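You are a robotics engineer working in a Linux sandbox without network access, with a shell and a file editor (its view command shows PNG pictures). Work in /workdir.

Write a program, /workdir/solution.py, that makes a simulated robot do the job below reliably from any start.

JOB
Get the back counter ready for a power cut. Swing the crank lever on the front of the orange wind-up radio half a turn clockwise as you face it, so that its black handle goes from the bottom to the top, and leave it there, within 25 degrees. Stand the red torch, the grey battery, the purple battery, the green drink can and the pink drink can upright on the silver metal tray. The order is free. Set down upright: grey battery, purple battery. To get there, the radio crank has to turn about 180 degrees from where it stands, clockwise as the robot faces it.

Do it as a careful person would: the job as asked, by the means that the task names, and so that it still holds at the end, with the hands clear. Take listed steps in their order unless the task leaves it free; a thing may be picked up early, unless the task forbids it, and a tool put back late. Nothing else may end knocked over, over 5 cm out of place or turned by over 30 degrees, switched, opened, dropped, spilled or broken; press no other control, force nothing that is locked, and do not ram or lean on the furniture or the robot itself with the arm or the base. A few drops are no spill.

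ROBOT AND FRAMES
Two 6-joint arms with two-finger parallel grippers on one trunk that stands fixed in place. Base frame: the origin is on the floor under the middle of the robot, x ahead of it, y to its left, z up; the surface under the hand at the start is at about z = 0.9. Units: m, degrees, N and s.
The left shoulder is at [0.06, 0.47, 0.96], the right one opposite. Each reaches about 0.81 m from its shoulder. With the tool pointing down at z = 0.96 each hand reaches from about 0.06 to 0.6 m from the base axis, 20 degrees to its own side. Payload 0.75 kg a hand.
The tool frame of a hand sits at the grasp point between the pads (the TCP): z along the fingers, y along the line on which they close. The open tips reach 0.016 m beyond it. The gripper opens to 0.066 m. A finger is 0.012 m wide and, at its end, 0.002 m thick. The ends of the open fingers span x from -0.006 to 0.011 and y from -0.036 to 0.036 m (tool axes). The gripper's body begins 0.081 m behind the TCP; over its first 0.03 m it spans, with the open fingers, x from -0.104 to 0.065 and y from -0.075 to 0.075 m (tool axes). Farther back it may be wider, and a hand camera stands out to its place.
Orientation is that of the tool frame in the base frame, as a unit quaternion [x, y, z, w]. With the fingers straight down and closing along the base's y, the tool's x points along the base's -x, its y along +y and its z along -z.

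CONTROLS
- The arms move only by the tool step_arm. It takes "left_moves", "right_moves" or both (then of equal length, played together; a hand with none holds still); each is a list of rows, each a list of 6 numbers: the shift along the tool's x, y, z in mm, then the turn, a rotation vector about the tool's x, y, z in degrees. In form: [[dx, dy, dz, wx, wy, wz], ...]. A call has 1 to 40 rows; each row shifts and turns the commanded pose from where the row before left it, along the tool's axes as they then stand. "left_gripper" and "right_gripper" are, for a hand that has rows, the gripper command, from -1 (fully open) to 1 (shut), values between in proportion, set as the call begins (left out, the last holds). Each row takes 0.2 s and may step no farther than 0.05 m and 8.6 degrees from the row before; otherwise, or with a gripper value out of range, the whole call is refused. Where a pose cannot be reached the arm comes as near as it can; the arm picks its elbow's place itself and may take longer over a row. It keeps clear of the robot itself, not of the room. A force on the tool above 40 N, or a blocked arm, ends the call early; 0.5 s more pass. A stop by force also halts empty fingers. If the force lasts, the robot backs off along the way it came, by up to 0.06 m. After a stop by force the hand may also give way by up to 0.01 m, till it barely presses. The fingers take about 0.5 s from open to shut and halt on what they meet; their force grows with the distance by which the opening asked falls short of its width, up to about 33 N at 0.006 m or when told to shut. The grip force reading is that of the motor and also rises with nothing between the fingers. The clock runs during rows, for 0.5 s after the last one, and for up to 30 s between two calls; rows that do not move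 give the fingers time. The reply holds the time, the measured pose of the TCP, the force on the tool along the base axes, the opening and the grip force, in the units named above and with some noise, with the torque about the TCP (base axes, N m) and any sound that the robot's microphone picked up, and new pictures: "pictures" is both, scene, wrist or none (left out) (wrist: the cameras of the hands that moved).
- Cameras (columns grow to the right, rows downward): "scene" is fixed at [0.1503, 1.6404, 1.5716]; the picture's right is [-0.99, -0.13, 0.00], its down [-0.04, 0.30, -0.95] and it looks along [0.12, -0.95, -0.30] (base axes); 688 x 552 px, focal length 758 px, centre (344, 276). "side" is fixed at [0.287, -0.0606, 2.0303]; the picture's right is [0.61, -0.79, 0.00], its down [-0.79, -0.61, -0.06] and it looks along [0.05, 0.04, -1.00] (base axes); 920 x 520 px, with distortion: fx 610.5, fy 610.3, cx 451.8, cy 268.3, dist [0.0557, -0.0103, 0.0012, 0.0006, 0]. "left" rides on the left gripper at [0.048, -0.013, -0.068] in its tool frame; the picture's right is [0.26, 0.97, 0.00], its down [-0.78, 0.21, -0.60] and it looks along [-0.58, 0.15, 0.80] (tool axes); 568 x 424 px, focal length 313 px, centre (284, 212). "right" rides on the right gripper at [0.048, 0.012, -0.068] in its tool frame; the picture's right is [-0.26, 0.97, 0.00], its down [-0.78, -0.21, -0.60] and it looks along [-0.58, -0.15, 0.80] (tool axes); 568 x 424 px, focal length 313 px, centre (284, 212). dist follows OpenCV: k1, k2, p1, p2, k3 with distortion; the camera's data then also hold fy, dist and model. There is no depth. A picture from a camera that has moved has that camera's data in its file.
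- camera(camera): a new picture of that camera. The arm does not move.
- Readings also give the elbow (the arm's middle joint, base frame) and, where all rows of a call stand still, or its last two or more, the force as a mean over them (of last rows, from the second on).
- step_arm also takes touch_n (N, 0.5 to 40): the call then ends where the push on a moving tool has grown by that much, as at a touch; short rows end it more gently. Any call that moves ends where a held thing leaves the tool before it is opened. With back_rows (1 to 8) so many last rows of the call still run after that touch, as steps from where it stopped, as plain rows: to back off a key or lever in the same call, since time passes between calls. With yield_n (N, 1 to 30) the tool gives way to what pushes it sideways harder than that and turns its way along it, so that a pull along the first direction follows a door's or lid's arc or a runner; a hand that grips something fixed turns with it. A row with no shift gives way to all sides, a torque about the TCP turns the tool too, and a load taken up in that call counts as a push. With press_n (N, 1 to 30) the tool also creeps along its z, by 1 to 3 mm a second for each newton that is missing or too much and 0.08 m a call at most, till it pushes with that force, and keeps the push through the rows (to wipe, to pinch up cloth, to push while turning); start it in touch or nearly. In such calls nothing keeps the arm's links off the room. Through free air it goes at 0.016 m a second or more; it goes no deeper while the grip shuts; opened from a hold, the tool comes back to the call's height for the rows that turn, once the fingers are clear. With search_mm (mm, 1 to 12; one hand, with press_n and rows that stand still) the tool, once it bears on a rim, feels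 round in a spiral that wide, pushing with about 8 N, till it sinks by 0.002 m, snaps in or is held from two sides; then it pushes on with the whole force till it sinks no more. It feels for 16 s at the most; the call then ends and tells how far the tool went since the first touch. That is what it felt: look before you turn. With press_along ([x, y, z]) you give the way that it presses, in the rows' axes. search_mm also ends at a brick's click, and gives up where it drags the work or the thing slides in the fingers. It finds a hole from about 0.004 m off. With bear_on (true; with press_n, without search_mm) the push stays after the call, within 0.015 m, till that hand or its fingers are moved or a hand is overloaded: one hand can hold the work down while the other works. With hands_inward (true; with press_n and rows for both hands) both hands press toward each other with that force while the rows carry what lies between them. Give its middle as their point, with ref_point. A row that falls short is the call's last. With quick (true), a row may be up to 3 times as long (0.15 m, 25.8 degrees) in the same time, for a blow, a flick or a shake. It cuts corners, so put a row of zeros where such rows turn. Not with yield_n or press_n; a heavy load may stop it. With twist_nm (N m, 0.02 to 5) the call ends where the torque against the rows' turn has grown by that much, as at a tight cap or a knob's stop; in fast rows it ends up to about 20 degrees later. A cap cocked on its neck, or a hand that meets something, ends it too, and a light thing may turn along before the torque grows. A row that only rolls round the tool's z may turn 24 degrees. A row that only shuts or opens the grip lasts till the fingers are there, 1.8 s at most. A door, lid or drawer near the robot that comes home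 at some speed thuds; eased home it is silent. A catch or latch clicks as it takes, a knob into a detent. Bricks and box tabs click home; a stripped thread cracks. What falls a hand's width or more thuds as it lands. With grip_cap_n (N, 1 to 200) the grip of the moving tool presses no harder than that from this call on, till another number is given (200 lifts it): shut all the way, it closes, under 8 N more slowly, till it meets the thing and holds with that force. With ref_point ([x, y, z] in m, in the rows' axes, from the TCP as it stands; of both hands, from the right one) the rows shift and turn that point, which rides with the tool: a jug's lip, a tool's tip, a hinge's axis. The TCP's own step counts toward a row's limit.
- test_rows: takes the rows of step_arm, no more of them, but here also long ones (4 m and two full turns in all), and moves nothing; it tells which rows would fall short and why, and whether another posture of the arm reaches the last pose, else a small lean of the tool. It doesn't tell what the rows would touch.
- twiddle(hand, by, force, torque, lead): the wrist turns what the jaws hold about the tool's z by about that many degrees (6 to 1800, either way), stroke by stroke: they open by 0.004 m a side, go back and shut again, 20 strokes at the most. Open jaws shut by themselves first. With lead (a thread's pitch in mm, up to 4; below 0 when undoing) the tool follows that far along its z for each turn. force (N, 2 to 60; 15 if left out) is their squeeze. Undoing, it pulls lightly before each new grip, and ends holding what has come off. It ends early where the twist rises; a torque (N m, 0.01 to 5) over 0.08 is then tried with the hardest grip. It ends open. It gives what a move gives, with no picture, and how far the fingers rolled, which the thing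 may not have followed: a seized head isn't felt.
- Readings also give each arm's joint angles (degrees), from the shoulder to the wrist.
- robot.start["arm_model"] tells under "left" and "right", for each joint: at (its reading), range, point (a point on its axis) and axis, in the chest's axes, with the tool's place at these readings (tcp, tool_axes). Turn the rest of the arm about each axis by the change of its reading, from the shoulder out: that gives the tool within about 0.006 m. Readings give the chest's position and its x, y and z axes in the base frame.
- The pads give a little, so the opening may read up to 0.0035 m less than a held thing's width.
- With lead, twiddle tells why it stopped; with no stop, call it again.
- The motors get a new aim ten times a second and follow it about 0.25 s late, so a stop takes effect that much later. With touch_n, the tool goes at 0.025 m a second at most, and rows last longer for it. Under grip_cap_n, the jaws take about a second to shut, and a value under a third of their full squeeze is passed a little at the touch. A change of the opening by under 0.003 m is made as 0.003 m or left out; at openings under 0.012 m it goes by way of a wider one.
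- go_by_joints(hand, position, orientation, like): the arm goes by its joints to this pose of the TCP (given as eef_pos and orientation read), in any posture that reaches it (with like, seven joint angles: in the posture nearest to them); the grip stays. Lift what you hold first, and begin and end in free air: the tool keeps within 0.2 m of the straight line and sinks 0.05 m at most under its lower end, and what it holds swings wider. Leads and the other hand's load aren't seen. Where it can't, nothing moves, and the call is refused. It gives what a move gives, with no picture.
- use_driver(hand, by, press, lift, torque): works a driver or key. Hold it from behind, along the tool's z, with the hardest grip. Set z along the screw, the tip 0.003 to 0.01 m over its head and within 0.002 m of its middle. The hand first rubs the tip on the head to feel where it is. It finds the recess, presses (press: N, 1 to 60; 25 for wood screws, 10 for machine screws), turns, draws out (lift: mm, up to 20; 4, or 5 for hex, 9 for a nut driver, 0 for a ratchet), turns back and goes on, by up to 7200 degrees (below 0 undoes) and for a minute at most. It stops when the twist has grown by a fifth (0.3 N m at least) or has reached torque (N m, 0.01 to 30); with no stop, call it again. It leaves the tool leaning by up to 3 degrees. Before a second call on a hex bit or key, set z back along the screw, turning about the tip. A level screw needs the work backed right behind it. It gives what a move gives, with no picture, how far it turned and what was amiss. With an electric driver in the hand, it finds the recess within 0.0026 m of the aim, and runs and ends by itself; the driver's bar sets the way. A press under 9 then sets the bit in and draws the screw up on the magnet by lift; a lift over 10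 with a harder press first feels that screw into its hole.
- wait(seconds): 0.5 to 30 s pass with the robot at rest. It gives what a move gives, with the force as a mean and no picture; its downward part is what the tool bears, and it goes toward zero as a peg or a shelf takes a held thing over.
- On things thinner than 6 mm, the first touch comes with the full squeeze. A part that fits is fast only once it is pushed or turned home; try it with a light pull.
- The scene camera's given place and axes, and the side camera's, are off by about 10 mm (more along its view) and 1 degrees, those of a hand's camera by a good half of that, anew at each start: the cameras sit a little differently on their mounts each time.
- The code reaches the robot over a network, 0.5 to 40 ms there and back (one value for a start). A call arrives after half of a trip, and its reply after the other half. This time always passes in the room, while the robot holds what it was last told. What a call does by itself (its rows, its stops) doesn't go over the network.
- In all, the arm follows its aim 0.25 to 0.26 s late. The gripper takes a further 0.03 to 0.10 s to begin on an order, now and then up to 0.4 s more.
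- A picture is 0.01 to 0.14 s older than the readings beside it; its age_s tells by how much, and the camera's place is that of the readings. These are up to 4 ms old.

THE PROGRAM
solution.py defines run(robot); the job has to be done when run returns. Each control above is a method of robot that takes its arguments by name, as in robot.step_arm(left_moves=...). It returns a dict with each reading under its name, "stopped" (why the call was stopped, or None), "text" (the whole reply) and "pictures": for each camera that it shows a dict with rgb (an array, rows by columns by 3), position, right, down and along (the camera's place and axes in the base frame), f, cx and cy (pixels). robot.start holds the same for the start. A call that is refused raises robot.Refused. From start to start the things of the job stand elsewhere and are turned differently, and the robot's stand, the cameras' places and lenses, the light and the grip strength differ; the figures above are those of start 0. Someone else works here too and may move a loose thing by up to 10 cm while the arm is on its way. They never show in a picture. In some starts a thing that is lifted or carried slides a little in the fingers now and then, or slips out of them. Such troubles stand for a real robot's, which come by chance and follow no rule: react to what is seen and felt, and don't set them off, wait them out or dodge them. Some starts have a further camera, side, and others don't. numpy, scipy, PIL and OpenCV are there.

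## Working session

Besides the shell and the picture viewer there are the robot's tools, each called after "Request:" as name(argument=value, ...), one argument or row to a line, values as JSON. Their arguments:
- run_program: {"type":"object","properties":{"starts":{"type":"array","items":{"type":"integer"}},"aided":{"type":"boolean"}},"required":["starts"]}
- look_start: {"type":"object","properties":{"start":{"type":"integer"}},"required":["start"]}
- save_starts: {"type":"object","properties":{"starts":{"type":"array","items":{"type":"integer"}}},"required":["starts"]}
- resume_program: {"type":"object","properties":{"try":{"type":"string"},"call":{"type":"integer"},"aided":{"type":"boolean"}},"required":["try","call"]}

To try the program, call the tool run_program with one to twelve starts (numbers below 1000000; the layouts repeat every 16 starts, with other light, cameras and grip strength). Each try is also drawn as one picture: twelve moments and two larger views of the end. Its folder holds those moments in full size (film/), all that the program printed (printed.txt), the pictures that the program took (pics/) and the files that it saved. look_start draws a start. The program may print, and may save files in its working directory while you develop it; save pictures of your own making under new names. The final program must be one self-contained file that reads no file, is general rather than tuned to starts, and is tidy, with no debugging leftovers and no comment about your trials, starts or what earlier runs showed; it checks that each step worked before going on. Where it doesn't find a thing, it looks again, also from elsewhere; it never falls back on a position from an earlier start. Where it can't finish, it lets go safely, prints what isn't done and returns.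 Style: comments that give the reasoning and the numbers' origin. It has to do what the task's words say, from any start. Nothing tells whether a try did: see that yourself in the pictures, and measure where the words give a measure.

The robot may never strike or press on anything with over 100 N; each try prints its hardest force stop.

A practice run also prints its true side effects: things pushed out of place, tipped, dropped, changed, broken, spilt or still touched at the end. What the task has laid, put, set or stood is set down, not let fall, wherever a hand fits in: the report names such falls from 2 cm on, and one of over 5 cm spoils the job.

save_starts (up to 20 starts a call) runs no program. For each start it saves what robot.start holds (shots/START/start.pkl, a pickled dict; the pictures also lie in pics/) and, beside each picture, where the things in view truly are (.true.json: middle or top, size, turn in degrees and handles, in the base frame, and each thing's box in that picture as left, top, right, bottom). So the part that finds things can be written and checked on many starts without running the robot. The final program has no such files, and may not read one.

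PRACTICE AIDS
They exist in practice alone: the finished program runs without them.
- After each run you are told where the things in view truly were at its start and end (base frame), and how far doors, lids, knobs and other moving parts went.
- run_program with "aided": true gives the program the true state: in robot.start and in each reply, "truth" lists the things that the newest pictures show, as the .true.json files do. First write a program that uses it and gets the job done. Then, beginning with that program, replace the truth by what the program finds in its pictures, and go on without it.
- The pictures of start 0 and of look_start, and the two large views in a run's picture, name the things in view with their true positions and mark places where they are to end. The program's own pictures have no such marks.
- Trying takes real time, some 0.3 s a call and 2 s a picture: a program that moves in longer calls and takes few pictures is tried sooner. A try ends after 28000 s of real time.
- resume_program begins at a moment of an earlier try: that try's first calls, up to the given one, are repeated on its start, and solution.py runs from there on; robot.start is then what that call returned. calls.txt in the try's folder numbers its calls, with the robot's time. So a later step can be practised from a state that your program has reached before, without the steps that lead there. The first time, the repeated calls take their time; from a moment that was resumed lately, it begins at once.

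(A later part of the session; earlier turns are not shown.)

```bash
cd /workdir; cat src/70_plan.py src/80_arm.py
```

```text
# ---------------------------------------------------------------- order, grasps and spots

# Height of the grasp, width there and opening on the way in. Each is held above its middle, so it
# hangs upright, and far enough below its top to stay in the pads if it slides a little.
Grip = namedtuple("Grip", "height width opening")
GRIPS = {CAN: Grip(0.095, 0.058, OPEN), TORCH: Grip(0.135, 0.053, OPEN), CELL: Grip(0.04, 0.033, 0.054)}
KNOB_OPENING = 0.044
CARRY_HEIGHT = 0.038    # clears the tray's rim of 0.018 though the arm sags
TRAY_FLOOR = np.array([0.18, 0.12])     # half the length and width inside the rim
CRANK = "crank"
Step = namedtuple("Step", "name hand take put")


def above(solid, grasp):
    """Straight over a grasp, with the fingertips a centimetre higher than the thing."""
    return shifted(grasp, UP * (solid.height - GRIPS[solid].height + 0.026))


def lookout(solid, grasp):
    """Drawn back from `above` till most of the thing is in sight. The camera sees no more steeply
    down than the fingers point, so a tall thing and a big lean need more room."""
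    back = np.clip(1.1 * solid.height * np.tan(np.radians(grasp[..., 4:5])) - 0.1, 0.045, 0.1)
    return shifted(above(solid, grasp), 0.005 * UP - back * unit(tool_axes(grasp)[..., 2] * [1, 1, 0]))


class Ways:
    """Poses that a hand could use, each with the stages that lead to it, and what they cost."""

    def __init__(self, hand, stages, width, fixed, extra):
        self.poses, self.known = stages[0], {}
        self.sweep = Sweep(hand, np.array(stages), hand_balls(hand, width))
        self.base = extra + risk(self.sweep.spare.min(0)) + sum(map(self.near, fixed))

    def near(self, obstacle):
        if obstacle not in self.known:
            self.known[obstacle] = risk(self.sweep.gap(obstacle).min(0))
        return self.known[obstacle]

    def cost(self, obstacles):
        return self.base + sum(map(self.near, obstacles))


class Carry:
    """The ways for one hand to stand one thing on the tray. It keeps its lean from the grasp to
    the spot, so the thing comes down as upright as it stood."""

    def __init__(self, scene, thing, hand):
        self.thing, self.hand = thing, hand
        solid, fixed = thing.solid, scene.fixtures()
        grip = GRIPS[solid]
        lean, swing = np.array([25, 35, 45, 55, 62])[:, None, None], np.arange(-45, 46, 15)
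        awkward = 0.03 * (swing / 45) ** 2 + 0.03 * ((lean - 42) / 20) ** 2

        def grasps(places):
            points = at_height(places, TOP + grip.height)[:, None]
            poses = make_poses(points, heading(points - SHOULDER[hand]) + swing, lean)
            return [poses, above(solid, poses), lookout(solid, poses)]

        self.take = Ways(hand, grasps(thing.place[None]), grip.opening, fixed, awkward)
        self.take.base += sum(0.3 * np.exp(-(((self.take.poses - pose)[..., 3:5] / 12) ** 2).sum(-1)) for pose in thing.failed)
        local = np.mgrid[-0.125:0.126:0.03125, -0.066:0.067:0.033].reshape(2, -1).T
        self.spots = scene.from_tray(local)
        rim = risk(TRAY_FLOOR - abs(local) - solid.radius - 0.008).sum(1)
        way = thing.place - self.spots
        stages = grasps(self.spots)
        stages.append(shifted(stages[0], (0.06 * unit(way) + CARRY_HEIGHT * UP)[:, None]))
        self.put = Ways(hand, stages, grip.opening, fixed, awkward + (rim + 0.3 * np.linalg.norm(way, axis=1))[:, None])

    def choices(self, others):
        """(cost, step, what stands there afterwards) for the best few spots."""
        take, put = self.take.cost(others)[:, 0], self.put.cost(others)
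        total = take.min(1)[:, None] + put.min(2)
        for x, y, *_, radius, _, _ in others:
            total += risk(np.linalg.norm(self.spots[:, :2] - [x, y], axis=1) - radius - self.thing.solid.radius - 0.012)
        for spot in np.argsort(total.min(0))[:20]:
            k = total[:, spot].argmin()
            step = Step(self.thing.name, self.hand, self.take.poses[k, 0, take[k].argmin()],
                        self.put.poses[k, spot, put[k, spot].argmin()])
            yield total[k, spot], step, Thing(self.thing.name, self.spots[spot], 0.01).prism()


def crank_poses(handle, angle, azimuth, lean, skew):
    """Poses at the handle. It doesn't spin on its lever, so the hand has to roll along with it or
    it would roll out of the pads. With no skew, a pad faces the way that the handle goes."""
    poses, lever = make_poses(handle, azimuth, lean), angle + skew
    x, y, _ = np.moveaxis((crank_arm(lever)[..., None] * tool_axes(poses)).sum(-2), -1, 0)
    poses[..., 5] = lever + (np.degrees(np.arctan2(y, x)) - lever + 180) % 360 - 180
    return poses


def crank_lookout(pose):
    """Drawn back from the handle and upright, where the camera sees it with the radio's panels."""
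    return backed(make_poses(pose[..., :3], pose[..., 3], np.minimum(pose[..., 4], 58)), 0.075)


class Stroke:
    """The ways for one hand to turn the crank through a part of its half turn.

    Far out, the shoulder is too soft to lift a stiff crank against its own friction. So the wrist
    stays where it is as far as it can and swings the hand, and that friction helps to hold it."""

    def __init__(self, scene, hand, start, end):
        self.angles = np.linspace(start, end, 5)
        angles, share = self.angles[:, None], np.linspace(0, 1, 5)[:, None]
        handle = scene.pivot + handle_offset(angles)
        azimuth, veer, lean, side, skew = np.mgrid[-12:43:6, -20:21:10, 35:80:4, 0:2, -30:31:15].reshape(5, -1)
        drop = np.cos(np.radians(lean)) - (handle - handle[0])[..., 2] / WRIST_TO_TCP
        poses = crank_poses(handle, angles, INWARD[hand] * azimuth + share * veer, np.degrees(np.arccos(drop)), skew - 180 * side)
        _, wrist, spare = arm_shape(hand, poses)
        stretch = np.linalg.norm(wrist - SHOULDER[hand], axis=-1)
        slant = abs(tool_axes(poses)[..., 0, 1]).max(0)     # of the pads against the handle's axis
        awkward = (0.3 * (np.maximum(stretch.max(0) - 0.53, 0) / 0.06) ** 3 + 4 * abs(np.diff(stretch, axis=0)).sum(0)
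                   + 0.15 * (slant / 0.4) ** 4 + 0.04 * (skew / 30) ** 2 + 0.03 * (veer / 20) ** 2
                   + 0.03 * ((poses[2, :, 4] - 60) / 20) ** 2 + 0.03 * (azimuth / 30) ** 2)
        best = np.argsort(awkward + risk(spare.min(0)))[:600]
        self.paths, self.skews = poses[:, best], (skew - 180 * side)[best]
        stages = [*self.paths, *backed(self.paths[[0, -1]], 0.05), crank_lookout(self.paths[0])]
        # Wherever the tray's rim truly runs, the camera under the hand should stay above it.
        rim_level = prism(scene.pivot - [0.31, 0, 0], (0.2, 0.3), top=TOP + 0.014)
        self.ways = Ways(hand, stages, 0.028, [*scene.fixtures(crank=False), rim_level], awkward[best])

    def choose(self, others):
        k = self.ways.cost(others).argmin()
        self.path, self.skew = self.paths[:, k], self.skews[k]

    def pose(self, handle, angle):
        """The chosen pose for the handle at a point and an angle."""
        share = (angle - self.angles[0]) / (self.angles[-1] - self.angles[0])
        azimuth, lean = (np.interp(share, np.linspace(0, 1, 5), self.path[:, k]) for k in (3, 4))
        return crank_poses(handle, angle, azimuth, lean, self.skew)


def strokes(scene, hand):
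    """What is left of the half turn, in strokes short enough for the wrist's roll."""
    ends = np.linspace(scene.angle, 180, 2 + int(abs(180 - scene.angle) / 70))
    return (Stroke(scene, hand, start, end) for start, end in zip(ends, ends[1:]))


class Swing:
    """What it costs one hand to turn the crank to the top."""

    def __init__(self, scene, hand):
        self.hand, self.strokes = hand, list(strokes(scene, hand))

    def choices(self, others):
        yield sum(stroke.ways.cost(others).min() for stroke in self.strokes), Step(CRANK, self.hand, None, None), None


def plan(scene, todo, first=None):
    """The cheapest order of the open steps, with a hand, a grasp and a spot for each: a beam search
    that keeps the best few beginnings for each set of finished steps."""
    options = {}
    for name in todo:
        both = [Swing(scene, hand) if name == CRANK else Carry(scene, scene.things[name], hand) for hand in HANDS]
        alone = [next(option.choices([]))[0] for option in both]
        options[name] = [option for option, cost in zip(both, alone) if cost < min(alone) + 0.5]
    beam = [(0.0, [], scene.prisms())]
    for _ in todo:
        grown = {}
        for cost, steps, stands in beam:
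            done = {step.name for step in steps}
            for name in [first] if first and not done else [name for name in todo if name not in done]:
                others = {other: stand for other, stand in stands.items() if other != name}
                for option in options[name]:
                    for extra, step, stand in option.choices(list(others.values())):
                        after = {**others, name: stand} if stand else others
                        grown.setdefault(frozenset(done | {name}), []).append((cost + extra, steps + [step], after))
        beam = []
        for group in grown.values():
            group.sort(key=lambda entry: entry[0])
            distinct = {frozenset(entry[2].values()): entry for entry in reversed(group)}
            beam += sorted(distinct.values(), key=lambda entry: entry[0])[:15]
    return beam[0][:2]

# ---------------------------------------------------------------- one arm

class Setback(Exception):
    """A step didn't work out; the job looks again and plans anew."""


class Arm:
    """One arm. Rows are relative to the commanded pose, so that is kept here beside the readings."""

    def __init__(self, robot, hand):
        self.robot, self.hand = robot, hand
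        self.mount, self.opening = np.zeros(3), OPEN
        self.read(robot.start)
        self.command = self.tcp, self.axes
        self.pose = make_poses(self.tcp, heading(-self.axes[:, 0]), 0)

    def read(self, reply):
        self.tcp = np.array(reply[self.hand + "_eef_pos"])
        self.axes = Rotation.from_quat(reply[self.hand + "_orientation"]).as_matrix()
        self.width, self.picture = reply[self.hand + "_width"], reply["pictures"].get(self.hand)
        self.reply = reply

    def play(self, frames, rest=2, **options):
        """Command (point, axes) frames in turn, then stand still. Gives why it stopped, if it did."""
        rows = []
        for point, axes in frames:
            start, start_axes = self.command
            spin = turn_vector(start_axes.T @ axes)
            count = 1 + int(max(np.linalg.norm(point - start) / 0.045, np.degrees(np.linalg.norm(spin)) / 8))
            rows += [np.r_[1000 * (point - start) @ start_axes @ turn(spin * k / count), np.degrees(spin)] / count
                     for k in range(count)]
            self.command = point, axes
        rows = np.array(rows + [np.zeros(6)] * rest).tolist()
        for k in range(0, len(rows), 40):
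            reply = self.robot.step_arm(**{self.hand + "_moves": rows[k:k + 40]}, **options)
            self.read(reply)
            if reply["stopped"]:    # the command then starts again from where the tool is
                self.command = self.tcp, self.axes
                return reply["stopped"]
            if self.hand + " hand out of reach" in reply["text"]:
                self.reset()
                return "a pose is out of reach"
        return None

    def reset(self):
        """The robot cuts short a command that it can't reach, without telling where to. Sending
        the arm to where it is makes the command known again."""
        self.command = self.tcp, self.axes
        self.read(self.robot.go_by_joints(hand=self.hand, position=self.tcp.tolist(), like=self.reply[self.hand + "_joint angles"],
                                          orientation=self.reply[self.hand + "_orientation"]))

    def follow(self, poses, speed=0.15, **options):
        """Go through poses at about a speed in m/s, easing in and out."""
        poses = np.vstack([self.pose, poses])
        legs = np.diff(poses, axis=0)
        rows = np.maximum(np.linalg.norm(legs[:, :3], axis=1) / (0.2 * speed), abs(legs[:, 3:]).sum(1) / (40 * speed))
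        marks = np.r_[0, np.cumsum(rows + 1e-6)]
        pace = np.sin(np.linspace(0.25, np.pi - 0.25, 1 + int(1.3 * marks[-1]))) ** 0.5
        poses = np.array([np.interp(marks[-1] * np.cumsum(pace) / pace.sum(), marks, column) for column in poses.T]).T
        stopped = self.play(zip(poses[:, :3], tool_axes(poses)), **options)
        self.pose = poses[-1]
        if stopped:
            self.pose = np.r_[self.tcp, poses[np.linalg.norm(poses[:, :3] - self.tcp, axis=1).argmin(), 3:]]
            raise Setback(stopped)

    def shift(self, shift, speed=0.06, **options):
        self.follow(shifted(self.pose, shift), speed, **options)

    def rise(self, height):
        """Straight up till the readings show a height; far out, the tool trails by up to 0.03 m."""
        for _ in range(4):
            if self.tcp[2] < height - 0.004:
                self.shift((height - self.tcp[2]) * UP, 0.05, rest=1)

    def settle(self, point, tolerance):
        """The joints' friction leaves the tool some millimetres off its command, so the command is
        moved by what is missing, till that is within a tolerance: ahead, to the side and up."""
        side = unit(self.axes[:, 1] * [1, 1, 0])
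        frame = np.array([np.cross(side, UP), side, UP])
        for _ in range(7):
            missing = frame @ (point - self.tcp)
            if (abs(missing) <= tolerance).all():
                return
            self.shift(np.clip(0.8 * missing * (abs(missing) > 0.5 * np.array(tolerance)), -0.01, 0.01) @ frame, rest=1)

    def fingers(self, opening, rest=4, **options):
        self.opening = opening
        self.play([], rest, **{self.hand + "_gripper": 1 - 2 * opening / OPEN}, **options)

    def look(self):
        self.play([], 1, pictures="wrist")
        return self.view()

    def view(self):
        return View(self.picture, (self.tcp, self.axes), self.width, self.mount)

    def lean_on(self, pose, force):
        """The frame to command so that the tool, held at a pose, pushes with a force. The three big
        joints give way like springs, of about 210, 190 and 250 N m a radian."""
        point, axes = pose[:3], tool_axes(pose)
        elbow, wrist, _ = arm_shape(self.hand, pose)
        shoulder = SHOULDER[self.hand]
        side = np.cross(UP, unit((wrist - shoulder) * [1, 1, 0]))
        for joint, axis, stiffness in ((elbow, side, 250), (shoulder, side, 190), (shoulder, UP, 210)):
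            give = turn(axis * (np.cross(pose[:3] - joint, force) @ axis) / stiffness)
            point, axes = joint + give @ (point - joint), give @ axes
        return point, axes
```

```bash
cd /workdir; cat src/90_job.py dev/hook.py exp/crank.py
```

```text
# ---------------------------------------------------------------- the job

GRIP_FORCE = 20         # holds a full can well and doesn't dent it
SURVEY_HEIGHT = 1.27    # as high as the wrist can still look down from


def perch(hand, bearing):
    """High and drawn in, out of the other arm's way, with the camera toward a bearing."""
    return from_polar(hand, [0.2, bearing, SURVEY_HEIGHT, 0, 12, 0])


def viewpoint(hand, point, back, height, lean):
    span = point - SHOULDER[hand]
    return from_polar(hand, [np.clip(np.hypot(*span[:2]) - back, 0.19, 0.47), heading(span), height, 0, lean, 0])


class Job:
    def __init__(self, robot):
        self.arms = {hand: Arm(robot, hand) for hand in HANDS}
        self.scene = Scene()
        self.push = 2.0     # what the crank takes, as far as is known

    def travel(self, arm, goal):
        obstacles = [*self.scene.fixtures(), *self.scene.prisms().values()]
        arm.follow(find_route(arm.hand, arm.pose, goal, hand_balls(arm.hand, arm.width), obstacles))

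    def park(self, arm):
        goal = perch(arm.hand, heading(at_height(self.scene.tray, TOP) - SHOULDER[arm.hand]))
        if np.linalg.norm(goal[:3] - arm.pose[:3]) > 0.03:
            self.travel(arm, goal)

    def choose(self, hand):
        """The arm that is to work, with the other one out of its way."""
        for arm in self.arms.values():
            if arm.hand != hand:
                self.park(arm)
        return self.arms[hand]

    def survey(self):
        """Look over the whole counter from high up, where nothing can be hit."""
        scene, views = self.scene, []
        for arm in self.arms.values():
            shots = [(arm.picture, (arm.tcp, arm.axes))]
            for bearing in (50, 25, 0):
                goal = perch(arm.hand, INWARD[arm.hand] * bearing)
                if len(shots) == 1:
                    arm.follow(arm.pose + [0, 0, 0.05, 0, 10, 0], rest=0)
                arm.follow(from_polar(arm.hand, np.linspace(to_polar(arm.hand, arm.pose), to_polar(arm.hand, goal), 9)),
                           pictures="wrist")
                shots.append((arm.picture, (arm.tcp, arm.axes)))
            quality, mount = fit_mount([picture for picture, _ in shots], shots[-1][1])
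            if quality > 0.3:
                arm.mount = mount
            views += [View(picture, pose, OPEN, arm.mount) for picture, pose in shots]
        radio = max((RadioSighting(view) for view in views[0::4] + views[1::4]), key=lambda sighting: sighting.score)
        scene.pivot, scene.pivot_error, scene.angle = radio.place, radio.error, radio.angle
        scene.tray = fit_box(views, "tray")[1]
        for name in ("basket", "cash box"):
            score, pose = fit_box(views, name)
            if score > 0.2:
                scene.boxes[name] = pose
        scene.see_things(views)
        self.view_tray()

    def view_tray(self):
        """Both hands look at the tray from close above; their errors partly cancel."""
        views = []
        for hand in HANDS:
            arm = self.choose(hand)
            self.travel(arm, viewpoint(hand, at_height(self.scene.tray, TOP), 0.12, 1.18, 8))
            views.append(arm.look())
        self.fits = [fit_box([view], "tray", self.scene.tray) for view in views]
        self.scene.tray = np.mean([pose for _, pose in self.fits], 0)
        return self.scene.see_things(views)

    def open_steps(self):
        return [CRANK] * int(abs(self.scene.angle - 180) > 12) + [name for name in LOOKS if not self.scene.on_tray(name)]

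    def preview(self, step):
        """A look from a safe height at what a step is about, and at what stands round it."""
        scene, arm = self.scene, self.choose(step.hand)
        if step.name == CRANK:
            self.travel(arm, viewpoint(arm.hand, scene.pivot, 0.22, 1.12, 30))
        else:
            self.travel(arm, viewpoint(arm.hand, scene.things[step.name].place, 0.12, 1.12, 20))
        view = arm.look()
        seen = scene.see_things([view])
        if not (scene.see_radio(view) if step.name == CRANK else step.name in seen):
            raise Setback(f"the {step.name} isn't where it was")

    # ---- the crank

    def swing_crank(self, step):
        """Stroke by stroke, with a close look before and after each."""
        scene, arm = self.scene, self.choose(step.hand)
        arm.fingers(KNOB_OPENING)
        for _ in range(7):
            stroke, believed = next(strokes(scene, arm.hand)), scene.angle
            stroke.choose(list(scene.prisms().values()))
            self.travel(arm, crank_lookout(stroke.path[0]))
            sighting = scene.see_radio(arm.look())
            if not sighting:
                raise Setback("the crank isn't in sight")
            if CRANK not in self.open_steps():
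                return
            if abs(scene.angle - believed) < 15:
                self.take_handle(arm, stroke.pose(sighting.handle, scene.angle))
                try:
                    self.wind(arm, stroke)
                finally:
                    self.leave_handle(arm)
        raise Setback("the crank doesn't get to the top")

    def take_handle(self, arm, hold):
        """Come down on the handle from above and behind: on its way down and out the hand stays a
        little over its command, so it can't sink on to the tray."""
        near = shifted(backed(hold, 0.035), 0.004 * UP)
        arm.follow(shifted(backed(hold, 0.06), 0.015 * UP))
        arm.follow(near, 0.06)
        arm.settle(near[:3], [0.003, 0.003, 0.005])
        arm.shift(hold[:3] - arm.tcp + 0.003 * UP, 0.05)
        arm.settle(hold[:3], [0.003, 0.0025, 0.0025])
        arm.fingers(0, 5, grip_cap_n=200)
        if not 0.016 < arm.width < 0.032:
            self.leave_handle(arm)
            raise Setback("the crank's handle isn't in the fingers")

    def leave_handle(self, arm):
        """Stop pushing, open and draw back. Moving in lets the hand sink, so the command is first
        raised through the slack that the shoulder's friction leaves."""
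        arm.pose = np.r_[arm.tcp, arm.pose[3:]]
        arm.play([(arm.tcp, arm.axes)])
        arm.fingers(KNOB_OPENING)
        arm.follow([shifted(arm.pose, 0.015 * UP), shifted(backed(arm.pose, 0.06), 0.02 * UP)], 0.08)

    def wind(self, arm, stroke):
        """Lead the handle round to the end of a stroke. Each command lies a few degrees ahead of
        it, and beyond that by as much as the arm gives way to the push. That push grows while the
        crank stays behind and drops when it runs ahead."""
        scene, goal = self.scene, stroke.angles[-1]
        centre, way = arm.tcp - CRANK_RADIUS * crank_arm(scene.angle), np.sign(goal - scene.angle)
        stalls = 0
        while way * (goal - scene.angle) > 2 and stalls < 12:
            before, aim = scene.angle, scene.angle + 8 * way
            arm.pose = stroke.pose(arm.tcp + CRANK_RADIUS * (crank_arm(aim) - crank_arm(before)), aim)
            stopped = arm.play([arm.lean_on(arm.pose, self.push * crank_arm(aim + 90 * way))], 1)
            _, y, z = arm.tcp - centre
            if abs(np.hypot(y, z) - CRANK_RADIUS) > 0.013 or arm.width < 0.016:
                raise Setback("the crank's handle slipped out")
            scene.angle = (np.degrees(np.arctan2(y, -z)) + 90) % 360 - 90
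            stalls += way * (scene.angle - before) < 2
            # A degree of the crank is 0.9 mm, for which the arm pushes with about 0.3 N.
            self.push = np.clip(self.push + (-2 if stopped and "force" in stopped else 0.3 * way * (aim - scene.angle)), 0, 30)
        self.push = max(self.push - 2, 0)

    # ---- the five things

    def stand_on_tray(self, step):
        scene, arm = self.scene, self.choose(step.hand)
        thing = scene.things[step.name]
        solid, grip = thing.solid, GRIPS[thing.solid]
        arm.fingers(grip.opening)
        self.travel(arm, lookout(solid, step.take))
        sighting = scene.see_things([arm.look()]).get(step.name)
        if not sighting:
            raise Setback(f"the {step.name} isn't where it was")
        if level_distance(sighting.place, step.take) > 0.02:
            return
        self.pick(arm, thing, sighting, step.take)
        self.carry(arm, thing, step.put)
        self.set_down(arm, thing)

    def pick(self, arm, thing, sighting, grasp):
        solid, grip = thing.solid, GRIPS[thing.solid]
        grasp = np.r_[sighting.foot + sighting.axis * grip.height, grasp[3:]]
        over = above(solid, grasp)
        arm.follow(over, 0.08)
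        arm.settle(over[:3], [0.003, 0.0012, 0.01])
        self.check = fit_standing(arm.look(), thing.name, sighting.place, 0.004)
        arm.shift(grasp[:3] - over[:3], 0.05)
        if arm.tcp[2] - grasp[2] > 0.014:
            arm.follow(over, 0.08)
            raise Setback(f"a finger came down on the {thing.name}")
        arm.settle(grasp[:3], [0.004, 0.003, 0.003])
        arm.fingers(0, 7, grip_cap_n=GRIP_FORCE)
        if abs(arm.width - grip.width + 0.001) > 0.006:
            arm.fingers(grip.opening)
            arm.follow(over, 0.08)
            raise Setback(f"the {thing.name} isn't in the fingers")
        self.grasp_height = arm.tcp[2]
        arm.rise(self.grasp_height + CARRY_HEIGHT)

    def carry(self, arm, thing, put):
        scene, solid, grip = self.scene, thing.solid, GRIPS[thing.solid]
        heights = np.linspace(0.5 * solid.radius, solid.height - 0.5 * solid.radius, 5) - grip.height
        load = np.c_[heights[:, None] * arm.axes[2], np.full(5, solid.radius)]
        obstacles = [*scene.fixtures(), *scene.prisms(thing.name).values()]
        goal = np.r_[put[:2], arm.pose[2], put[3:]]
        arm.follow(find_route(arm.hand, arm.pose, goal, np.r_[hand_balls(arm.hand, arm.width), load], obstacles, scene.edge()), 0.09)
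        arm.settle(goal[:3], [0.006, 0.006, 1.0])

    def set_down(self, arm, thing):
        scene, solid, grip = self.scene, thing.solid, GRIPS[thing.solid]
        start, limit = arm.tcp[2], arm.pose[2] - 0.045
        while arm.tcp[2] > min(start - 0.005, self.grasp_height + 0.022) and arm.pose[2] > limit:
            arm.shift(-0.012 * UP, 0.04, rest=1)
        heights = [arm.tcp[2] + 0.005, arm.tcp[2]]
        while len(heights) < 3 or heights[-3] - heights[-1] > 0.003:
            arm.shift(-0.005 * UP, 0.03, rest=1)
            heights.append(arm.tcp[2])
        put = np.r_[arm.tcp, arm.pose[3:]]
        thing.place, thing.error = at_height(arm.tcp, TOP), 0.008
        arm.fingers(grip.opening)
        arm.rise(above(solid, put)[2])
        arm.follow(shifted(lookout(solid, put), SAG * UP), 0.08)
        if thing.name not in scene.see_things([arm.look()]):
            raise Setback(f"the {thing.name} doesn't stand where it was put")

    def work(self):
        self.survey()
        for _ in range(12):
            todo = self.open_steps()
            if not todo:
                break
            try:
                step = plan(self.scene, todo)[1][0]
                self.preview(step)
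                step = plan(self.scene, todo, step.name)[1][0]
                (self.swing_crank if step.name == CRANK else self.stand_on_tray)(step)
            except Setback as why:
                print("Setback:", why)
                break
        self.view_tray()
        for arm in self.arms.values():
            self.park(arm)


def run(robot):
    Job(robot).work()

# ================= DEBUG HOOK
import pickle, time, traceback
np.set_printoptions(precision=3, suppress=True, linewidth=220)
_LOG=[]; _F=open('trace.txt','w'); _T={}
def dbg(*a): print('[%d]'%len(_LOG),*a,file=_F,flush=True)
def mm(v): return '('+' '.join('%.1f'%(1000*x) for x in np.ravel(v))+')'
class _Rob:
    def __init__(s,r): s.r=r; s.start=r.start; s.Refused=r.Refused; s.keep('start',{},r.start)
    def keep(s,name,kw,rep):
        _LOG.append((name,kw,rep)); _T['last']=rep
        if rep.get('truth'): _T['truth']=rep['truth']
        if rep.get('stopped'): dbg('STOPPED',rep['stopped'][16:110])
        return rep
    def __getattr__(s,name): return lambda **kw: s.keep(name,kw,getattr(s.r,name)(**kw))
_TN={'red torch':'torch','grey battery':'torch battery','purple battery':'torch battery','green can':'drink can','pink can':'drink can'}
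def _near(name,p):
    c=[t for t in _T.get('truth',[]) if t['name']==_TN.get(name,name)]
    return min(c,key=lambda t:level_distance(t['centre'],p)) if c else None
def _wrap(cls,name,after=None,before=None):
    f=getattr(cls,name)
    def g(s,*a,**k):
        if before: before(s,*a,**k)
        r=f(s,*a,**k)
        if after: after(s,r,*a,**k)
        return r
    setattr(cls,name,g)
def _play(s,r,*a,**k):
    L=_T['last']; import inspect
    who=[f.function for f in inspect.stack(0)[2:9] if f.function not in('g','follow')][:2]
    dbg('  ',s.hand[0],'/'.join(who[::-1]),'t%.0f'%L['time'],'(%.0f %.0f %.1f)'%tuple(1000*s.tcp),'lag',mm(s.tcp-s.command[0]),'r%.1f'%np.degrees(np.linalg.norm(turn_vector(s.axes@s.command[1].T))),'F','%.0f,%.0f,%.0f'%tuple(L[s.hand+'_ft_force']),'w%.1f g%.0f'%(1000*s.width,L[s.hand+'_finger_force']),*(['ang %.0f'%_T['job'].scene.angle,'push %.0f'%_T['job'].push,s.pose[3:].round()] if 'wind' in who else []))
_wrap(Arm,'play',_play)
def _st(s,r,views):
    for n,g in r.items():
        t=_near(n,g.place)
        dbg('see',n,'%.2f seen %.2f rng %.2f'%(g.score,g.seen,g.range),'at',mm(s.things[n].place[:2]),*(['err',mm((g.place-t['centre'])[:2]),'tilt',t['tilt']] if t else []),'axis',np.degrees(g.axis[:2]).round(1))
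_wrap(Scene,'see_things',_st)
def _sr(s,r,view):
    t=_near('radio crank',s.pivot)
    dbg('radio',r and ('%.2f %.0f'%(r.score,r.angle),mm(r.place)),*([t['now'],mm(r.handle-t['handles'][0])] if t and r else []))
_wrap(Scene,'see_radio',_sr)
def _vt(s,r):
    t=_near('baking tray',s.scene.tray); T=s.scene.tray
    dbg('tray',T,*([mm(T[:2]-t['centre'][:2]),'%.1f'%((np.degrees(T[2])-t['yaw']+90)%180-90)] if t else []),s.scene.boxes,s.scene.pivot)
def _vt2(s,r):
    _vt(s,r); t=_near('baking tray',s.scene.tray)
    if t: dbg('trayfits',*['%.2f %s %.1f |'%(q,mm(T[:2]-t['centre'][:2]),(np.degrees(T[2])-t['yaw']+90)%180-90) for q,T in s.fits])
_wrap(Job,'view_tray',_vt2,lambda s:_vt(s,None))
_plan=plan
def plan(scene,todo,*a):
    c,st=r=_plan(scene,todo,*a); dbg('PLAN %.2f'%c,[x.name[:6]+x.hand[0] for x in st],st[0].take,st[0].put); return r
_run=run
def run(robot):
    _wrap(Job,'__init__',lambda s,r,*a:_T.__setitem__('job',s))
    try: _run(_Rob(robot))
    except Exception: dbg(traceback.format_exc()); raise
    finally:
        pickle.dump(_LOG,open('log.pkl','wb')); print('calls',len(_LOG),'time',_T['last']['time'],'cpu %.0f'%time.process_time())
def _pk(s,r,arm,thing,sighting,grasp):
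    c=s.check; h=GRIPS[thing.solid].height; side=tool_axes(grasp)[:,1]
    d=(c.foot+c.axis*h)-(sighting.foot+sighting.axis*h)
    dbg('hover check %.2f seen %.2f'%(c.score,c.seen),'side',mm(d@side),'ahead',mm(d@np.cross(side,UP)),'up',mm(d[2]))
_wrap(Job,'pick',_pk)

def _run(robot):
    j=Job(robot); j.survey()
    try:
        step=plan(j.scene,[CRANK])[1][0]; j.preview(step); step=plan(j.scene,[CRANK])[1][0]; j.swing_crank(step)
    except Setback as e: print('Setback',e); dbg('Setback',e)
    for a in j.arms.values(): j.park(a)
_wrap(Stroke,'choose',lambda s,r,o:dbg('STROKE',s.angles[[0,-1]].round(),s.path[[0,-1],3:].round().tolist(),s.skew,'cost %.2f'%s.ways.cost(o).min()))
```

```bash
cd /workdir; cat src/30_solids.py src/40_fixtures.py
```

```text
# ---------------------------------------------------------------- the things that stand

class Solid:
    """A shape that is round about an axis.

    sides: (radius, height, radius, height) of each stretch of its profile.
    rings: (radius, height, face, weight) of each circle that shows as an edge; face is 1 or -1
           where it bounds an end face, whose far half shows from that end as well.
    head:  (radius, height) of a wide part that can hide the rest.
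    """

    def __init__(self, sides, rings, head=None):
        self.sides, self.head = np.array(sides), head
        self.radius, self.height = self.sides[:, [0, 2]].max(), max(ring[1] for ring in rings)
        samples = []
        for r0, z0, r1, z1 in sides:
            count = max(2, round((z1 - z0) / 0.006))
            samples += [(r0 + (r1 - r0) * t, z0 + (z1 - z0) * t, (r1 - r0) / (z1 - z0), (z1 - z0) / count)
                        for t in (np.arange(count) + 0.5) / count]
        self.profile = np.array(samples).T
        self.rings = np.array([(*ring, a) for ring in rings for a in (np.arange(24) + 0.5) * np.pi / 12]).T

    def frame(self, eye, foot, axis):
        """Axes with z along the shape and x toward the camera, and the camera's x and z in them."""
        level = ((eye - foot) * axis).sum(-1, keepdims=True)
        toward = eye - foot - level * axis
        away = np.linalg.norm(toward, axis=-1, keepdims=True) + 1e-9
        return np.stack([toward / away, np.cross(axis, toward / away), axis], -2), away, level

    def in_sight(self, local, away, level):
        if self.head is None:
            return 1.0
        x, y, z = np.moveaxis(local, -1, 0)
        t = (self.head[1] - z) / (level - z + 1e-9)
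        return ~((t > 0.002) & (t < 1) & (np.hypot(x + (away - x) * t, y * (1 - t)) < self.head[0]))

    def outline(self, eye, foot, axis):
        """Points, tangents and weights of the edges that show, for many poses at once."""
        axes, away, level = self.frame(eye, foot, axis)
        r, z, slope, step = self.profile
        cos = np.clip((r + slope * (level - z)) / away, -1, 1)     # where the line of sight grazes it
        sin, one = np.sqrt(1 - cos * cos), np.ones_like(cos)
        points = [np.stack([r * cos, s * r * sin, z * one], -1) for s in (1, -1)]
        tangents = [np.stack([slope * cos, s * slope * sin, one], -1) * step[:, None] for s in (1, -1)]
        weights = [sin > 0.2] * 2
        r, z, face, weight, a = self.rings
        each = np.ones_like(away)[..., None]
        points.append(np.stack([r * np.cos(a), r * np.sin(a), z], -1) * each)
        tangents.append(np.stack([-r * np.sin(a), r * np.cos(a), 0 * a], -1) * each * np.pi / 12)
        weights.append(weight * ((np.cos(a) * away > r) | (face * (level - z) > 0)))
        points, tangents, weights = (np.concatenate(x, 1) for x in (points, tangents, weights))
        return foot[:, None] + points @ axes, tangents @ axes, weights * self.in_sight(points, away, level)

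    def band(self, eye, foot, axis, low, high):
        """Points on the surface between two heights and points just beside it, each with weights."""
        axes, away, level = self.frame(eye, foot, axis)
        if low == high:     # the top face, which shows from above only
            around = np.arange(8) * np.pi / 4
            for radii in ((0.3, 0.65), (1.25,)):
                local = np.array([[r * self.radius * np.cos(a), r * self.radius * np.sin(a), low]
                                  for r in radii for a in around])
                yield foot[:, None] + local @ axes, 1.0
            return
        z = np.linspace(low, high, max(2, round((high - low) / 0.015)))
        r = np.interp(z, self.profile[1], self.profile[0])
        graze = np.arccos(np.clip(r / away, 0, 1))
        for grow, shares in ((0.0, (-0.6, -0.3, 0.0, 0.3, 0.6)), (0.005, (-1, 1))):
            local = np.concatenate([np.stack([(r + grow) * np.cos(s * graze), (r + grow) * np.sin(s * graze),
                                              z + 0 * graze], -1) for s in shares], 1)
            yield foot[:, None] + local @ axes, self.in_sight(local, away, level)


# Profiles as measured in close pictures.
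CAN = Solid([(0.029, 0.0094, 0.029, 0.1186), (0.029, 0.1186, 0.0263, 0.126)],
            [(0.029, 0.0094, -1, 0.7), (0.029, 0.0175, 0, 1.0), (0.029, 0.1175, 0, 1.0), (0.0263, 0.127, 0, 0.5),
             (0.024, 0.134, 1, 1.3)])
TORCH = Solid([(0.0178, 0.0, 0.0178, 0.014), (0.0167, 0.014, 0.0167, 0.07), (0.0157, 0.07, 0.0157, 0.1043),
               (0.0157, 0.1043, 0.0256, 0.126), (0.0256, 0.126, 0.0256, 0.1385), (0.0265, 0.1385, 0.0265, 0.15)],
              [(0.0178, 0.0, -1, 1.0), (0.0265, 0.1385, 0, 1.0), (0.0265, 0.15, 1, 0.7)], head=(0.0265, 0.1385))
CELL = Solid([(0.0165, 0.0, 0.0165, 0.0585)], [(0.0165, 0.0, -1, 1.0), (0.0163, 0.0585, 1, 1.0)])

# Each thing's shape, and its colours as (colour, from height, to height, weight). The cans'
# labels are partly cream and mirror the wood, so their own colour weighs more where it shows.
LOOKS = {
    "red torch": (TORCH, [("red", 0.005, 0.132, 0.75), ("black", 0.141, 0.148, 0.25)]),
    "grey battery": (CELL, [("dark grey", 0.006, 0.052, 1.0)]),
    "purple battery": (CELL, [("purple", 0.006, 0.055, 1.0)]),
    "green can": (CAN, [("green", 0.022, 0.114, 0.7), ("pink", 0.022, 0.114, -0.7), ("grey", 0.131, 0.131, 0.7)]),
    "pink can": (CAN, [("pink", 0.022, 0.114, 0.6), ("green", 0.022, 0.114, -0.7), ("grey", 0.131, 0.131, 0.7)]),
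}
TILT_ERROR = 0.04       # radians by which a hand's camera usually differs from its reading
PRIOR = 0.004           # what a pose one usual error off costs, as a share of the outline
COUNTER_GRID = np.mgrid[0.22:0.8:0.006, -0.9:0.9:0.006].reshape(2, -1).T


def colour_score(view, name, foot, axis):
    """High where a thing in this pose shows its colours and what lies beside it doesn't."""
    solid, bands = LOOKS[name]
    total = 0.0
    for colour, low, high, weight in bands:
        inside, beside = solid.band(view.eye, foot, axis, low, high)
        found, seen = view.colour_match(colour, *inside)
        total = total + weight * found / np.maximum(seen, 0.6)
        if weight > 0:
            found, seen = view.colour_match(colour, *beside)
            total = total - 0.6 * weight * found / np.maximum(seen, 0.3)
    return total


def peaks(rows, values, apart, count):
    """The best rows whose first two columns lie apart from each other."""
    chosen, values = [], values.copy()
    while len(chosen) < count and len(values) and values.max() > 0.3:
        chosen.append(rows[values.argmax()])
        values[np.linalg.norm(rows[:, :2] - chosen[-1][:2], axis=1) < apart] = -1
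    return chosen


class Sighting:
    """Where one picture shows a thing.

    foot, axis:  its pose as the hand's readings would have it; the fingers go by this.
    place:       its middle on the counter, with the camera's tilt taken out.
    error:       how far that may be off.
    """

    def __init__(self, view, name, foot, axis, place, expected):
        solid = LOOKS[name][0]
        self.name, self.foot, self.axis, self.place = name, foot, axis, place
        middle = foot + axis * solid.height / 2
        self.range = np.linalg.norm(middle - view.eye)
        self.error = 0.003 + TILT_ERROR * np.linalg.norm(middle - view.tcp)
        points, tangents, weights = solid.outline(view.eye, foot[None], axis[None])
        edges, seen = view.edge_match(points, tangents, weights, shrink_for(view, solid, middle, 110), False)
        self.seen = float(seen[0])
        self.enough = self.seen > (0.33 if expected else 0.6)      # less of it will do where it is known to be
        self.edges = float(edges[0]) / max(self.seen, 0.45 if expected else 0.6)
        self.colour = float(colour_score(view, name, foot[None], axis[None])[0])
        self.score = self.edges + 0.5 * self.colour
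        self.hull = cv2.convexHull(np.float32(np.clip(view.project(points[0]), -2000, 2000)))

    def overlap(self, other):
        """The share of this one's patch in the picture that the other's covers."""
        return cv2.intersectConvexConvex(self.hull, other.hull)[0] / (cv2.contourArea(self.hull) + 1e-6)


def shrink_for(view, solid, middle, pixels):
    """How often to halve the picture till the thing is no wider than so many pixels."""
    width = 2 * solid.radius * view.focal / np.linalg.norm(middle - view.eye)
    return int(np.clip(np.ceil(np.log2(width / pixels)), 0, 2))


def fit_standing(view, name, seed, trust=None):
    """Fit an upright thing near a seed. The rows are x and y, a stretch along the line of sight
    and two tilts, which stand for the error in the camera's reading."""
    solid = LOOKS[name][0]

    def poses(rows):
        middle = np.c_[rows[:, :2], np.full(len(rows), TOP + solid.height / 2)]
        middle = view.eye + (middle - view.eye) * np.exp(rows[:, 2:3])
        axis = unit(np.c_[rows[:, 3:], np.ones(len(rows))])
        foot = middle - axis * solid.height / 2
        return foot, axis, foot + np.cross(np.cross(axis, UP), foot - view.tcp)

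    def score(rows, pixels, wide):
        foot, axis, place = poses(rows)
        shrink = shrink_for(view, solid, at_height(seed, TOP + solid.height / 2), pixels)
        edges, seen = view.edge_match(*solid.outline(view.eye, foot, axis), shrink, wide)
        odd = (rows[:, 3:] ** 2).sum(1) / TILT_ERROR ** 2 + ((place[:, 2] - TOP) / 0.007) ** 2
        if trust:
            odd += ((place[:, :2] - seed[:2]) ** 2).sum(1) / trust ** 2
        return edges + 0.3 * (1 - seen) + 0.3 * colour_score(view, name, foot, axis) - PRIOR * odd

    step = solid.radius / 3
    best, row = -9.0, None
    for _ in range(3):      # labels hold many edges, so one search alone can get stuck
        _, rough = maximise(lambda rows: score(rows, 60, True), [*seed[:2], 0, 0, 0], [step, step, 0.04, 0.03, 0.03], 6)
        value, fine = maximise(lambda rows: score(rows, 110, False), rough, [0.001, 0.001, 0.02, 0.02, 0.02], 7, 128)
        if value > best:
            best, row = value, fine
        if best < 0.42:     # not worth another search
            break
    return Sighting(view, name, *(x[0] for x in poses(row[None])), expected=bool(trust))


def standing_seeds(view, name):
    """Places on the counter where the colours suggest the thing."""
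    solid, bands = LOOKS[name]
    feet = np.c_[COUNTER_GRID, np.full(len(COUNTER_GRID), TOP)]
    feet = feet[np.linalg.norm(feet - view.eye, axis=1) < 0.8]
    colour = "grey" if solid is CAN else bands[0][0]
    heights = np.array([0.92, 0.96, 1.0] if solid is CAN else [0.25, 0.5, 0.75]) * solid.height
    feet = feet[view.colour_match(colour, feet[:, None] + heights[:, None] * UP)[0] > 0.25]
    if not len(feet):
        return []
    axis = np.tile(UP, (len(feet), 1))
    values = colour_score(view, name, feet, axis)
    feet, axis, values = (x[np.argsort(-values)[:600]] for x in (feet, axis, values))
    shrinks = np.array([shrink_for(view, solid, foot + UP * solid.height / 2, 45) for foot in feet])
    for shrink in set(shrinks):
        k = shrinks == shrink
        values[k] = 0.5 * values[k] + view.edge_match(*solid.outline(view.eye, feet[k], axis[k]), shrink, True)[0]
    return peaks(feet, values, 1.2 * solid.radius, 3)

# ---------------------------------------------------------------- tray, boxes and radio

# Colour, length, width and height of the tray and of the two boxes that a hand could meet.
BOXES = {"tray": ("grey", 0.39, 0.27, 0.018), "basket": ("red", 0.345, 0.255, 0.065),
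         "cash box": ("blue", 0.168, 0.25, 0.085)}


def box_score(views, name, rows, margins):
    """For rows of (x, y, yaw): how much of the box's border shows its colour inside and another
    outside, summed over the views."""
    colour, length, width, height = BOXES[name]
    along, across = np.linspace(-0.43, 0.43, 10) * length, np.linspace(-0.4, 0.4, 7) * width
    border = np.array([(u, s * width / 2, 0, s) for s in (1, -1) for u in along]
                      + [(s * length / 2, v, s, 0) for s in (1, -1) for v in across])
    phase = np.exp(1j * rows[:, 2:3])
    centre = rows[:, :1] + 1j * rows[:, 1:2]
    edge, outward = centre + phase * (border[:, 0] + 1j * border[:, 1]), phase * (border[:, 2] + 1j * border[:, 3])
    total = np.zeros(len(rows))
    for view in views:
        # The outline runs along the foot of the sides that face the camera and the top of the others.
        facing = ((view.eye[0] + 1j * view.eye[1] - edge) * outward.conj()).real > 0
        z = TOP + height * np.where(facing, name == "tray", 1.0)
        for margin in margins:
            inner, outer = (view.index(view.project(np.stack([p.real, p.imag, z], -1)))
                            for p in (edge - margin * outward, edge + margin * outward))
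            shade = view.colours[colour]
            total += (view.free[inner] * view.free[outer] * (shade[inner] - shade[outer])).mean(1) / len(margins)
        core = centre + 0.5 * (edge - centre)
        found, seen = view.colour_match(colour, np.stack([core.real, core.imag, 0 * z + TOP + height / 2], -1))
        total -= 0.5 * (seen - found)
    return total


def fit_box(views, name, near=None):
    """(score, (x, y, yaw)) of a box anywhere on the counter, or close to an earlier pose."""
    if near is None:
        rows = np.mgrid[0.32:0.8:0.025, -0.95:1.0:0.025, 0:np.pi:np.pi / 14].reshape(3, -1).T
        middles = np.c_[rows[:, :2], np.full(len(rows), TOP + 0.02)][:, None]
        around = np.array([[0.05, 0, 0], [-0.05, 0, 0], [0, 0.05, 0], [0, -0.05, 0]])
        rows = rows[sum(view.colour_match(BOXES[name][0], middles + around)[0] for view in views) > 0.4]
    else:
        rows = near + np.mgrid[-0.12:0.121:0.02, -0.12:0.121:0.02, -0.6:0.61:0.15].reshape(3, -1).T
    if not len(rows):
        return 0.0, None
    values = np.concatenate([box_score(views, name, part, [0.025]) for part in np.array_split(rows, 1 + len(rows) // 3000)])
    margins = [0.005, 0.012, 0.02]
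    return max((maximise(lambda rows: box_score(views, name, rows, margins), seed, [0.015, 0.015, 0.1], 8, 128)
                for seed in peaks(rows, values + 1, 0.04, 3)), key=lambda result: result[0])


# The radio is bolted square to the counter. Its parts are given from the crank's pivot on its
# front, as measured in close pictures.
PIVOT_HEIGHT = 0.985
CRANK_RADIUS = 0.05
KNOB_DEPTH = 0.066      # from the front to the middle of the black handle
HUB_FRONT, KNOB_FRONT, LEVER_FRONT, LEVER_HALF = 0.024, 0.074, 0.0226, 0.0092
KNOB = Solid([(0.0104, 0.0, 0.0104, 0.018)], [(0.0104, 0.0, 0, 0.5), (0.0104, 0.018, 1, 1.0)])
HUB = Solid([(0.0141, 0.0, 0.0141, 0.01)], [(0.0141, 0.01, 1, 1.0)])
PANELS = [(-0.038, 0.0312, 0.0725, 0.0915),     # display: y from and to, z from and to
          (0.0694, 0.1326, 0.0826, 0.094),      # name plate
          (0.08, 0.14, -0.0726, 0.0008)]        # grille
ORANGE_SPOTS = np.array([[0, y, z] for y in (-0.055, -0.03, 0.035, 0.06) for z in (-0.06, -0.03, 0.03, 0.055)]
                        + [[0, y, 0.018] for y in (0.085, 0.125)] + [[0, 0.05, 0.085], [0, -0.052, 0.08]])


def crank_arm(degrees):
    """From the pivot toward the handle; 0 is down, and clockwise as the robot faces it passes +y."""
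    angle = np.radians(degrees)
    return np.stack([0 * angle, np.sin(angle), -np.cos(angle)], -1)


def handle_offset(degrees):
    return CRANK_RADIUS * crank_arm(degrees) - [KNOB_DEPTH, 0, 0]


def radio_colours(view, pivot, axes):
    """High where the front is orange, and its panels and what lies beside it aren't."""
    def orange(local):
        found, seen = view.colour_match("orange", pivot[:, None] + np.asarray(local, float) @ axes)
        return found + 0.3 * (1 - seen)

    beyond = [[0.04, y, z] for y in (-0.13, 0.2) for z in (-0.04, 0.04)] + [[0, y, -0.105] for y in (-0.03, 0.1)]
    total = orange(ORANGE_SPOTS) - 0.5 * orange(beyond) - 0.3 * orange([[-HUB_FRONT, 0, 0]])
    for y0, y1, z0, z1 in PANELS:
        total -= 0.2 * orange([[0, y0 + t * (y1 - y0), (z0 + z1) / 2] for t in (0.15, 0.5, 0.85)])
    return total


def radio_outline(view, pivot, axes, angle):
    """Points, tangents and weights of the panels' borders, the hub, the lever and the handle."""
    corners = np.array([[[0, y0, z0], [0, y1, z0], [0, y1, z1], [0, y0, z1]] for y0, y1, z0, z1 in PANELS])
    lines = np.roll(corners, -1, 1) - corners
    local = (corners + np.linspace(0.1, 0.9, 5)[:, None, None, None] * lines).reshape(-1, 3)
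    parts = [(pivot[:, None] + local @ axes, np.tile(lines.reshape(-1, 3) / 5, (5, 1)) @ axes,
              np.full((len(pivot), len(local)), 0.7))]
    out = -axes[:, 0]
    arm, side = ((crank_arm(a)[:, None] @ axes)[:, 0] for a in (angle, angle + 90))
    parts.append(HUB.outline(view.eye, pivot + (HUB_FRONT - HUB.height) * out, out))
    parts.append(KNOB.outline(view.eye, pivot + CRANK_RADIUS * arm + (KNOB_FRONT - KNOB.height) * out, out))
    reach = np.linspace(0.017, 0.037, 6)[:, None]
    for s in (1, -1):
        line = (pivot + LEVER_FRONT * out + s * LEVER_HALF * side)[:, None] + reach * arm[:, None]
        parts.append((line, 0 * line + 0.004 * arm[:, None], np.ones(line.shape[:2])))
    return [np.concatenate(x, 1) for x in zip(*parts)]


class RadioSighting:
    """The radio in one picture, looked for anywhere or within `trust` of a known pivot.

    place:   its pivot, with the camera's tilt taken out.
    handle:  the black handle as the hand's readings would have it.
    angle:   the crank's angle against the radio's own panels.
    """

    def __init__(self, view, near=None, trust=0.01):
        seed = near
        if near is None:
            grid = np.mgrid[0.55:0.85:0.012, -0.45:0.45:0.008, -0.032:0.033:0.008].reshape(3, -1).T + PIVOT_HEIGHT * UP
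            seed = grid[radio_colours(view, grid, np.eye(3)).argmax()]
        shrink = int(CRANK_RADIUS * view.focal / np.linalg.norm(seed - view.eye) > 50)

        def poses(rows):
            pivot, axes = rows[:, :3], Rotation.from_rotvec(rows[:, 3:6]).as_matrix().transpose(0, 2, 1)
            handle = pivot + (handle_offset(rows[:, 6])[:, None] @ axes)[:, 0]
            return pivot, axes, handle, view.tcp + (axes @ (pivot - view.tcp)[..., None])[..., 0]

        def score(rows, shrink, wide):
            pivot, axes, handle, place = poses(rows)
            edges, seen = view.edge_match(*radio_outline(view, pivot, axes, rows[:, 6]), shrink, wide)
            black = view.colour_match("black", handle[:, None] + 0.005 * np.r_[np.eye(3), -np.eye(3)])[0]
            odd = (rows[:, 3:6] ** 2).sum(1) / TILT_ERROR ** 2 + ((place[:, 2] - PIVOT_HEIGHT) / 0.01) ** 2
            if near is not None:
                odd += ((place - near)[:, :2] ** 2).sum(1) / trust ** 2
            return edges + 0.3 * (1 - seen) + 0.3 * radio_colours(view, pivot, axes) + 0.15 * black - PRIOR * odd

        # Every eighth of a turn is tried, so the angle doesn't depend on what the hand believes it did.
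        results = [(0.0, np.array([*seed, 0, 0, 0, angle])) for angle in range(0, 360, 45)]
        for keep, level, wide, spread in ((8, shrink, True, [0.01, 0.007, 0.007, 0.03, 0.03, 0.03, 15]),
                                          (3, 0, True, [0.004, 0.002, 0.002, 0.02, 0.02, 0.02, 8]),
                                          (3, 0, False, [0.002, 0.001, 0.001, 0.02, 0.02, 0.02, 4])):
            results = sorted((maximise(lambda rows: score(rows, level, wide), row, spread, 9) for _, row in results[:keep]),
                             key=lambda result: -result[0])
        row = results[0][1]
        pivot, axes, handle, place = poses(row[None])
        edges, seen = view.edge_match(*radio_outline(view, pivot, axes, row[None, 6]), 0, False)
        self.score = float(edges[0]) / max(float(seen[0]), 0.5)
        self.angle = (row[6] + 90) % 360 - 90
        self.handle, self.place = handle[0], at_height(place[0], PIVOT_HEIGHT)
        self.error = 0.003 + TILT_ERROR * np.linalg.norm(pivot[0] - view.tcp)
```

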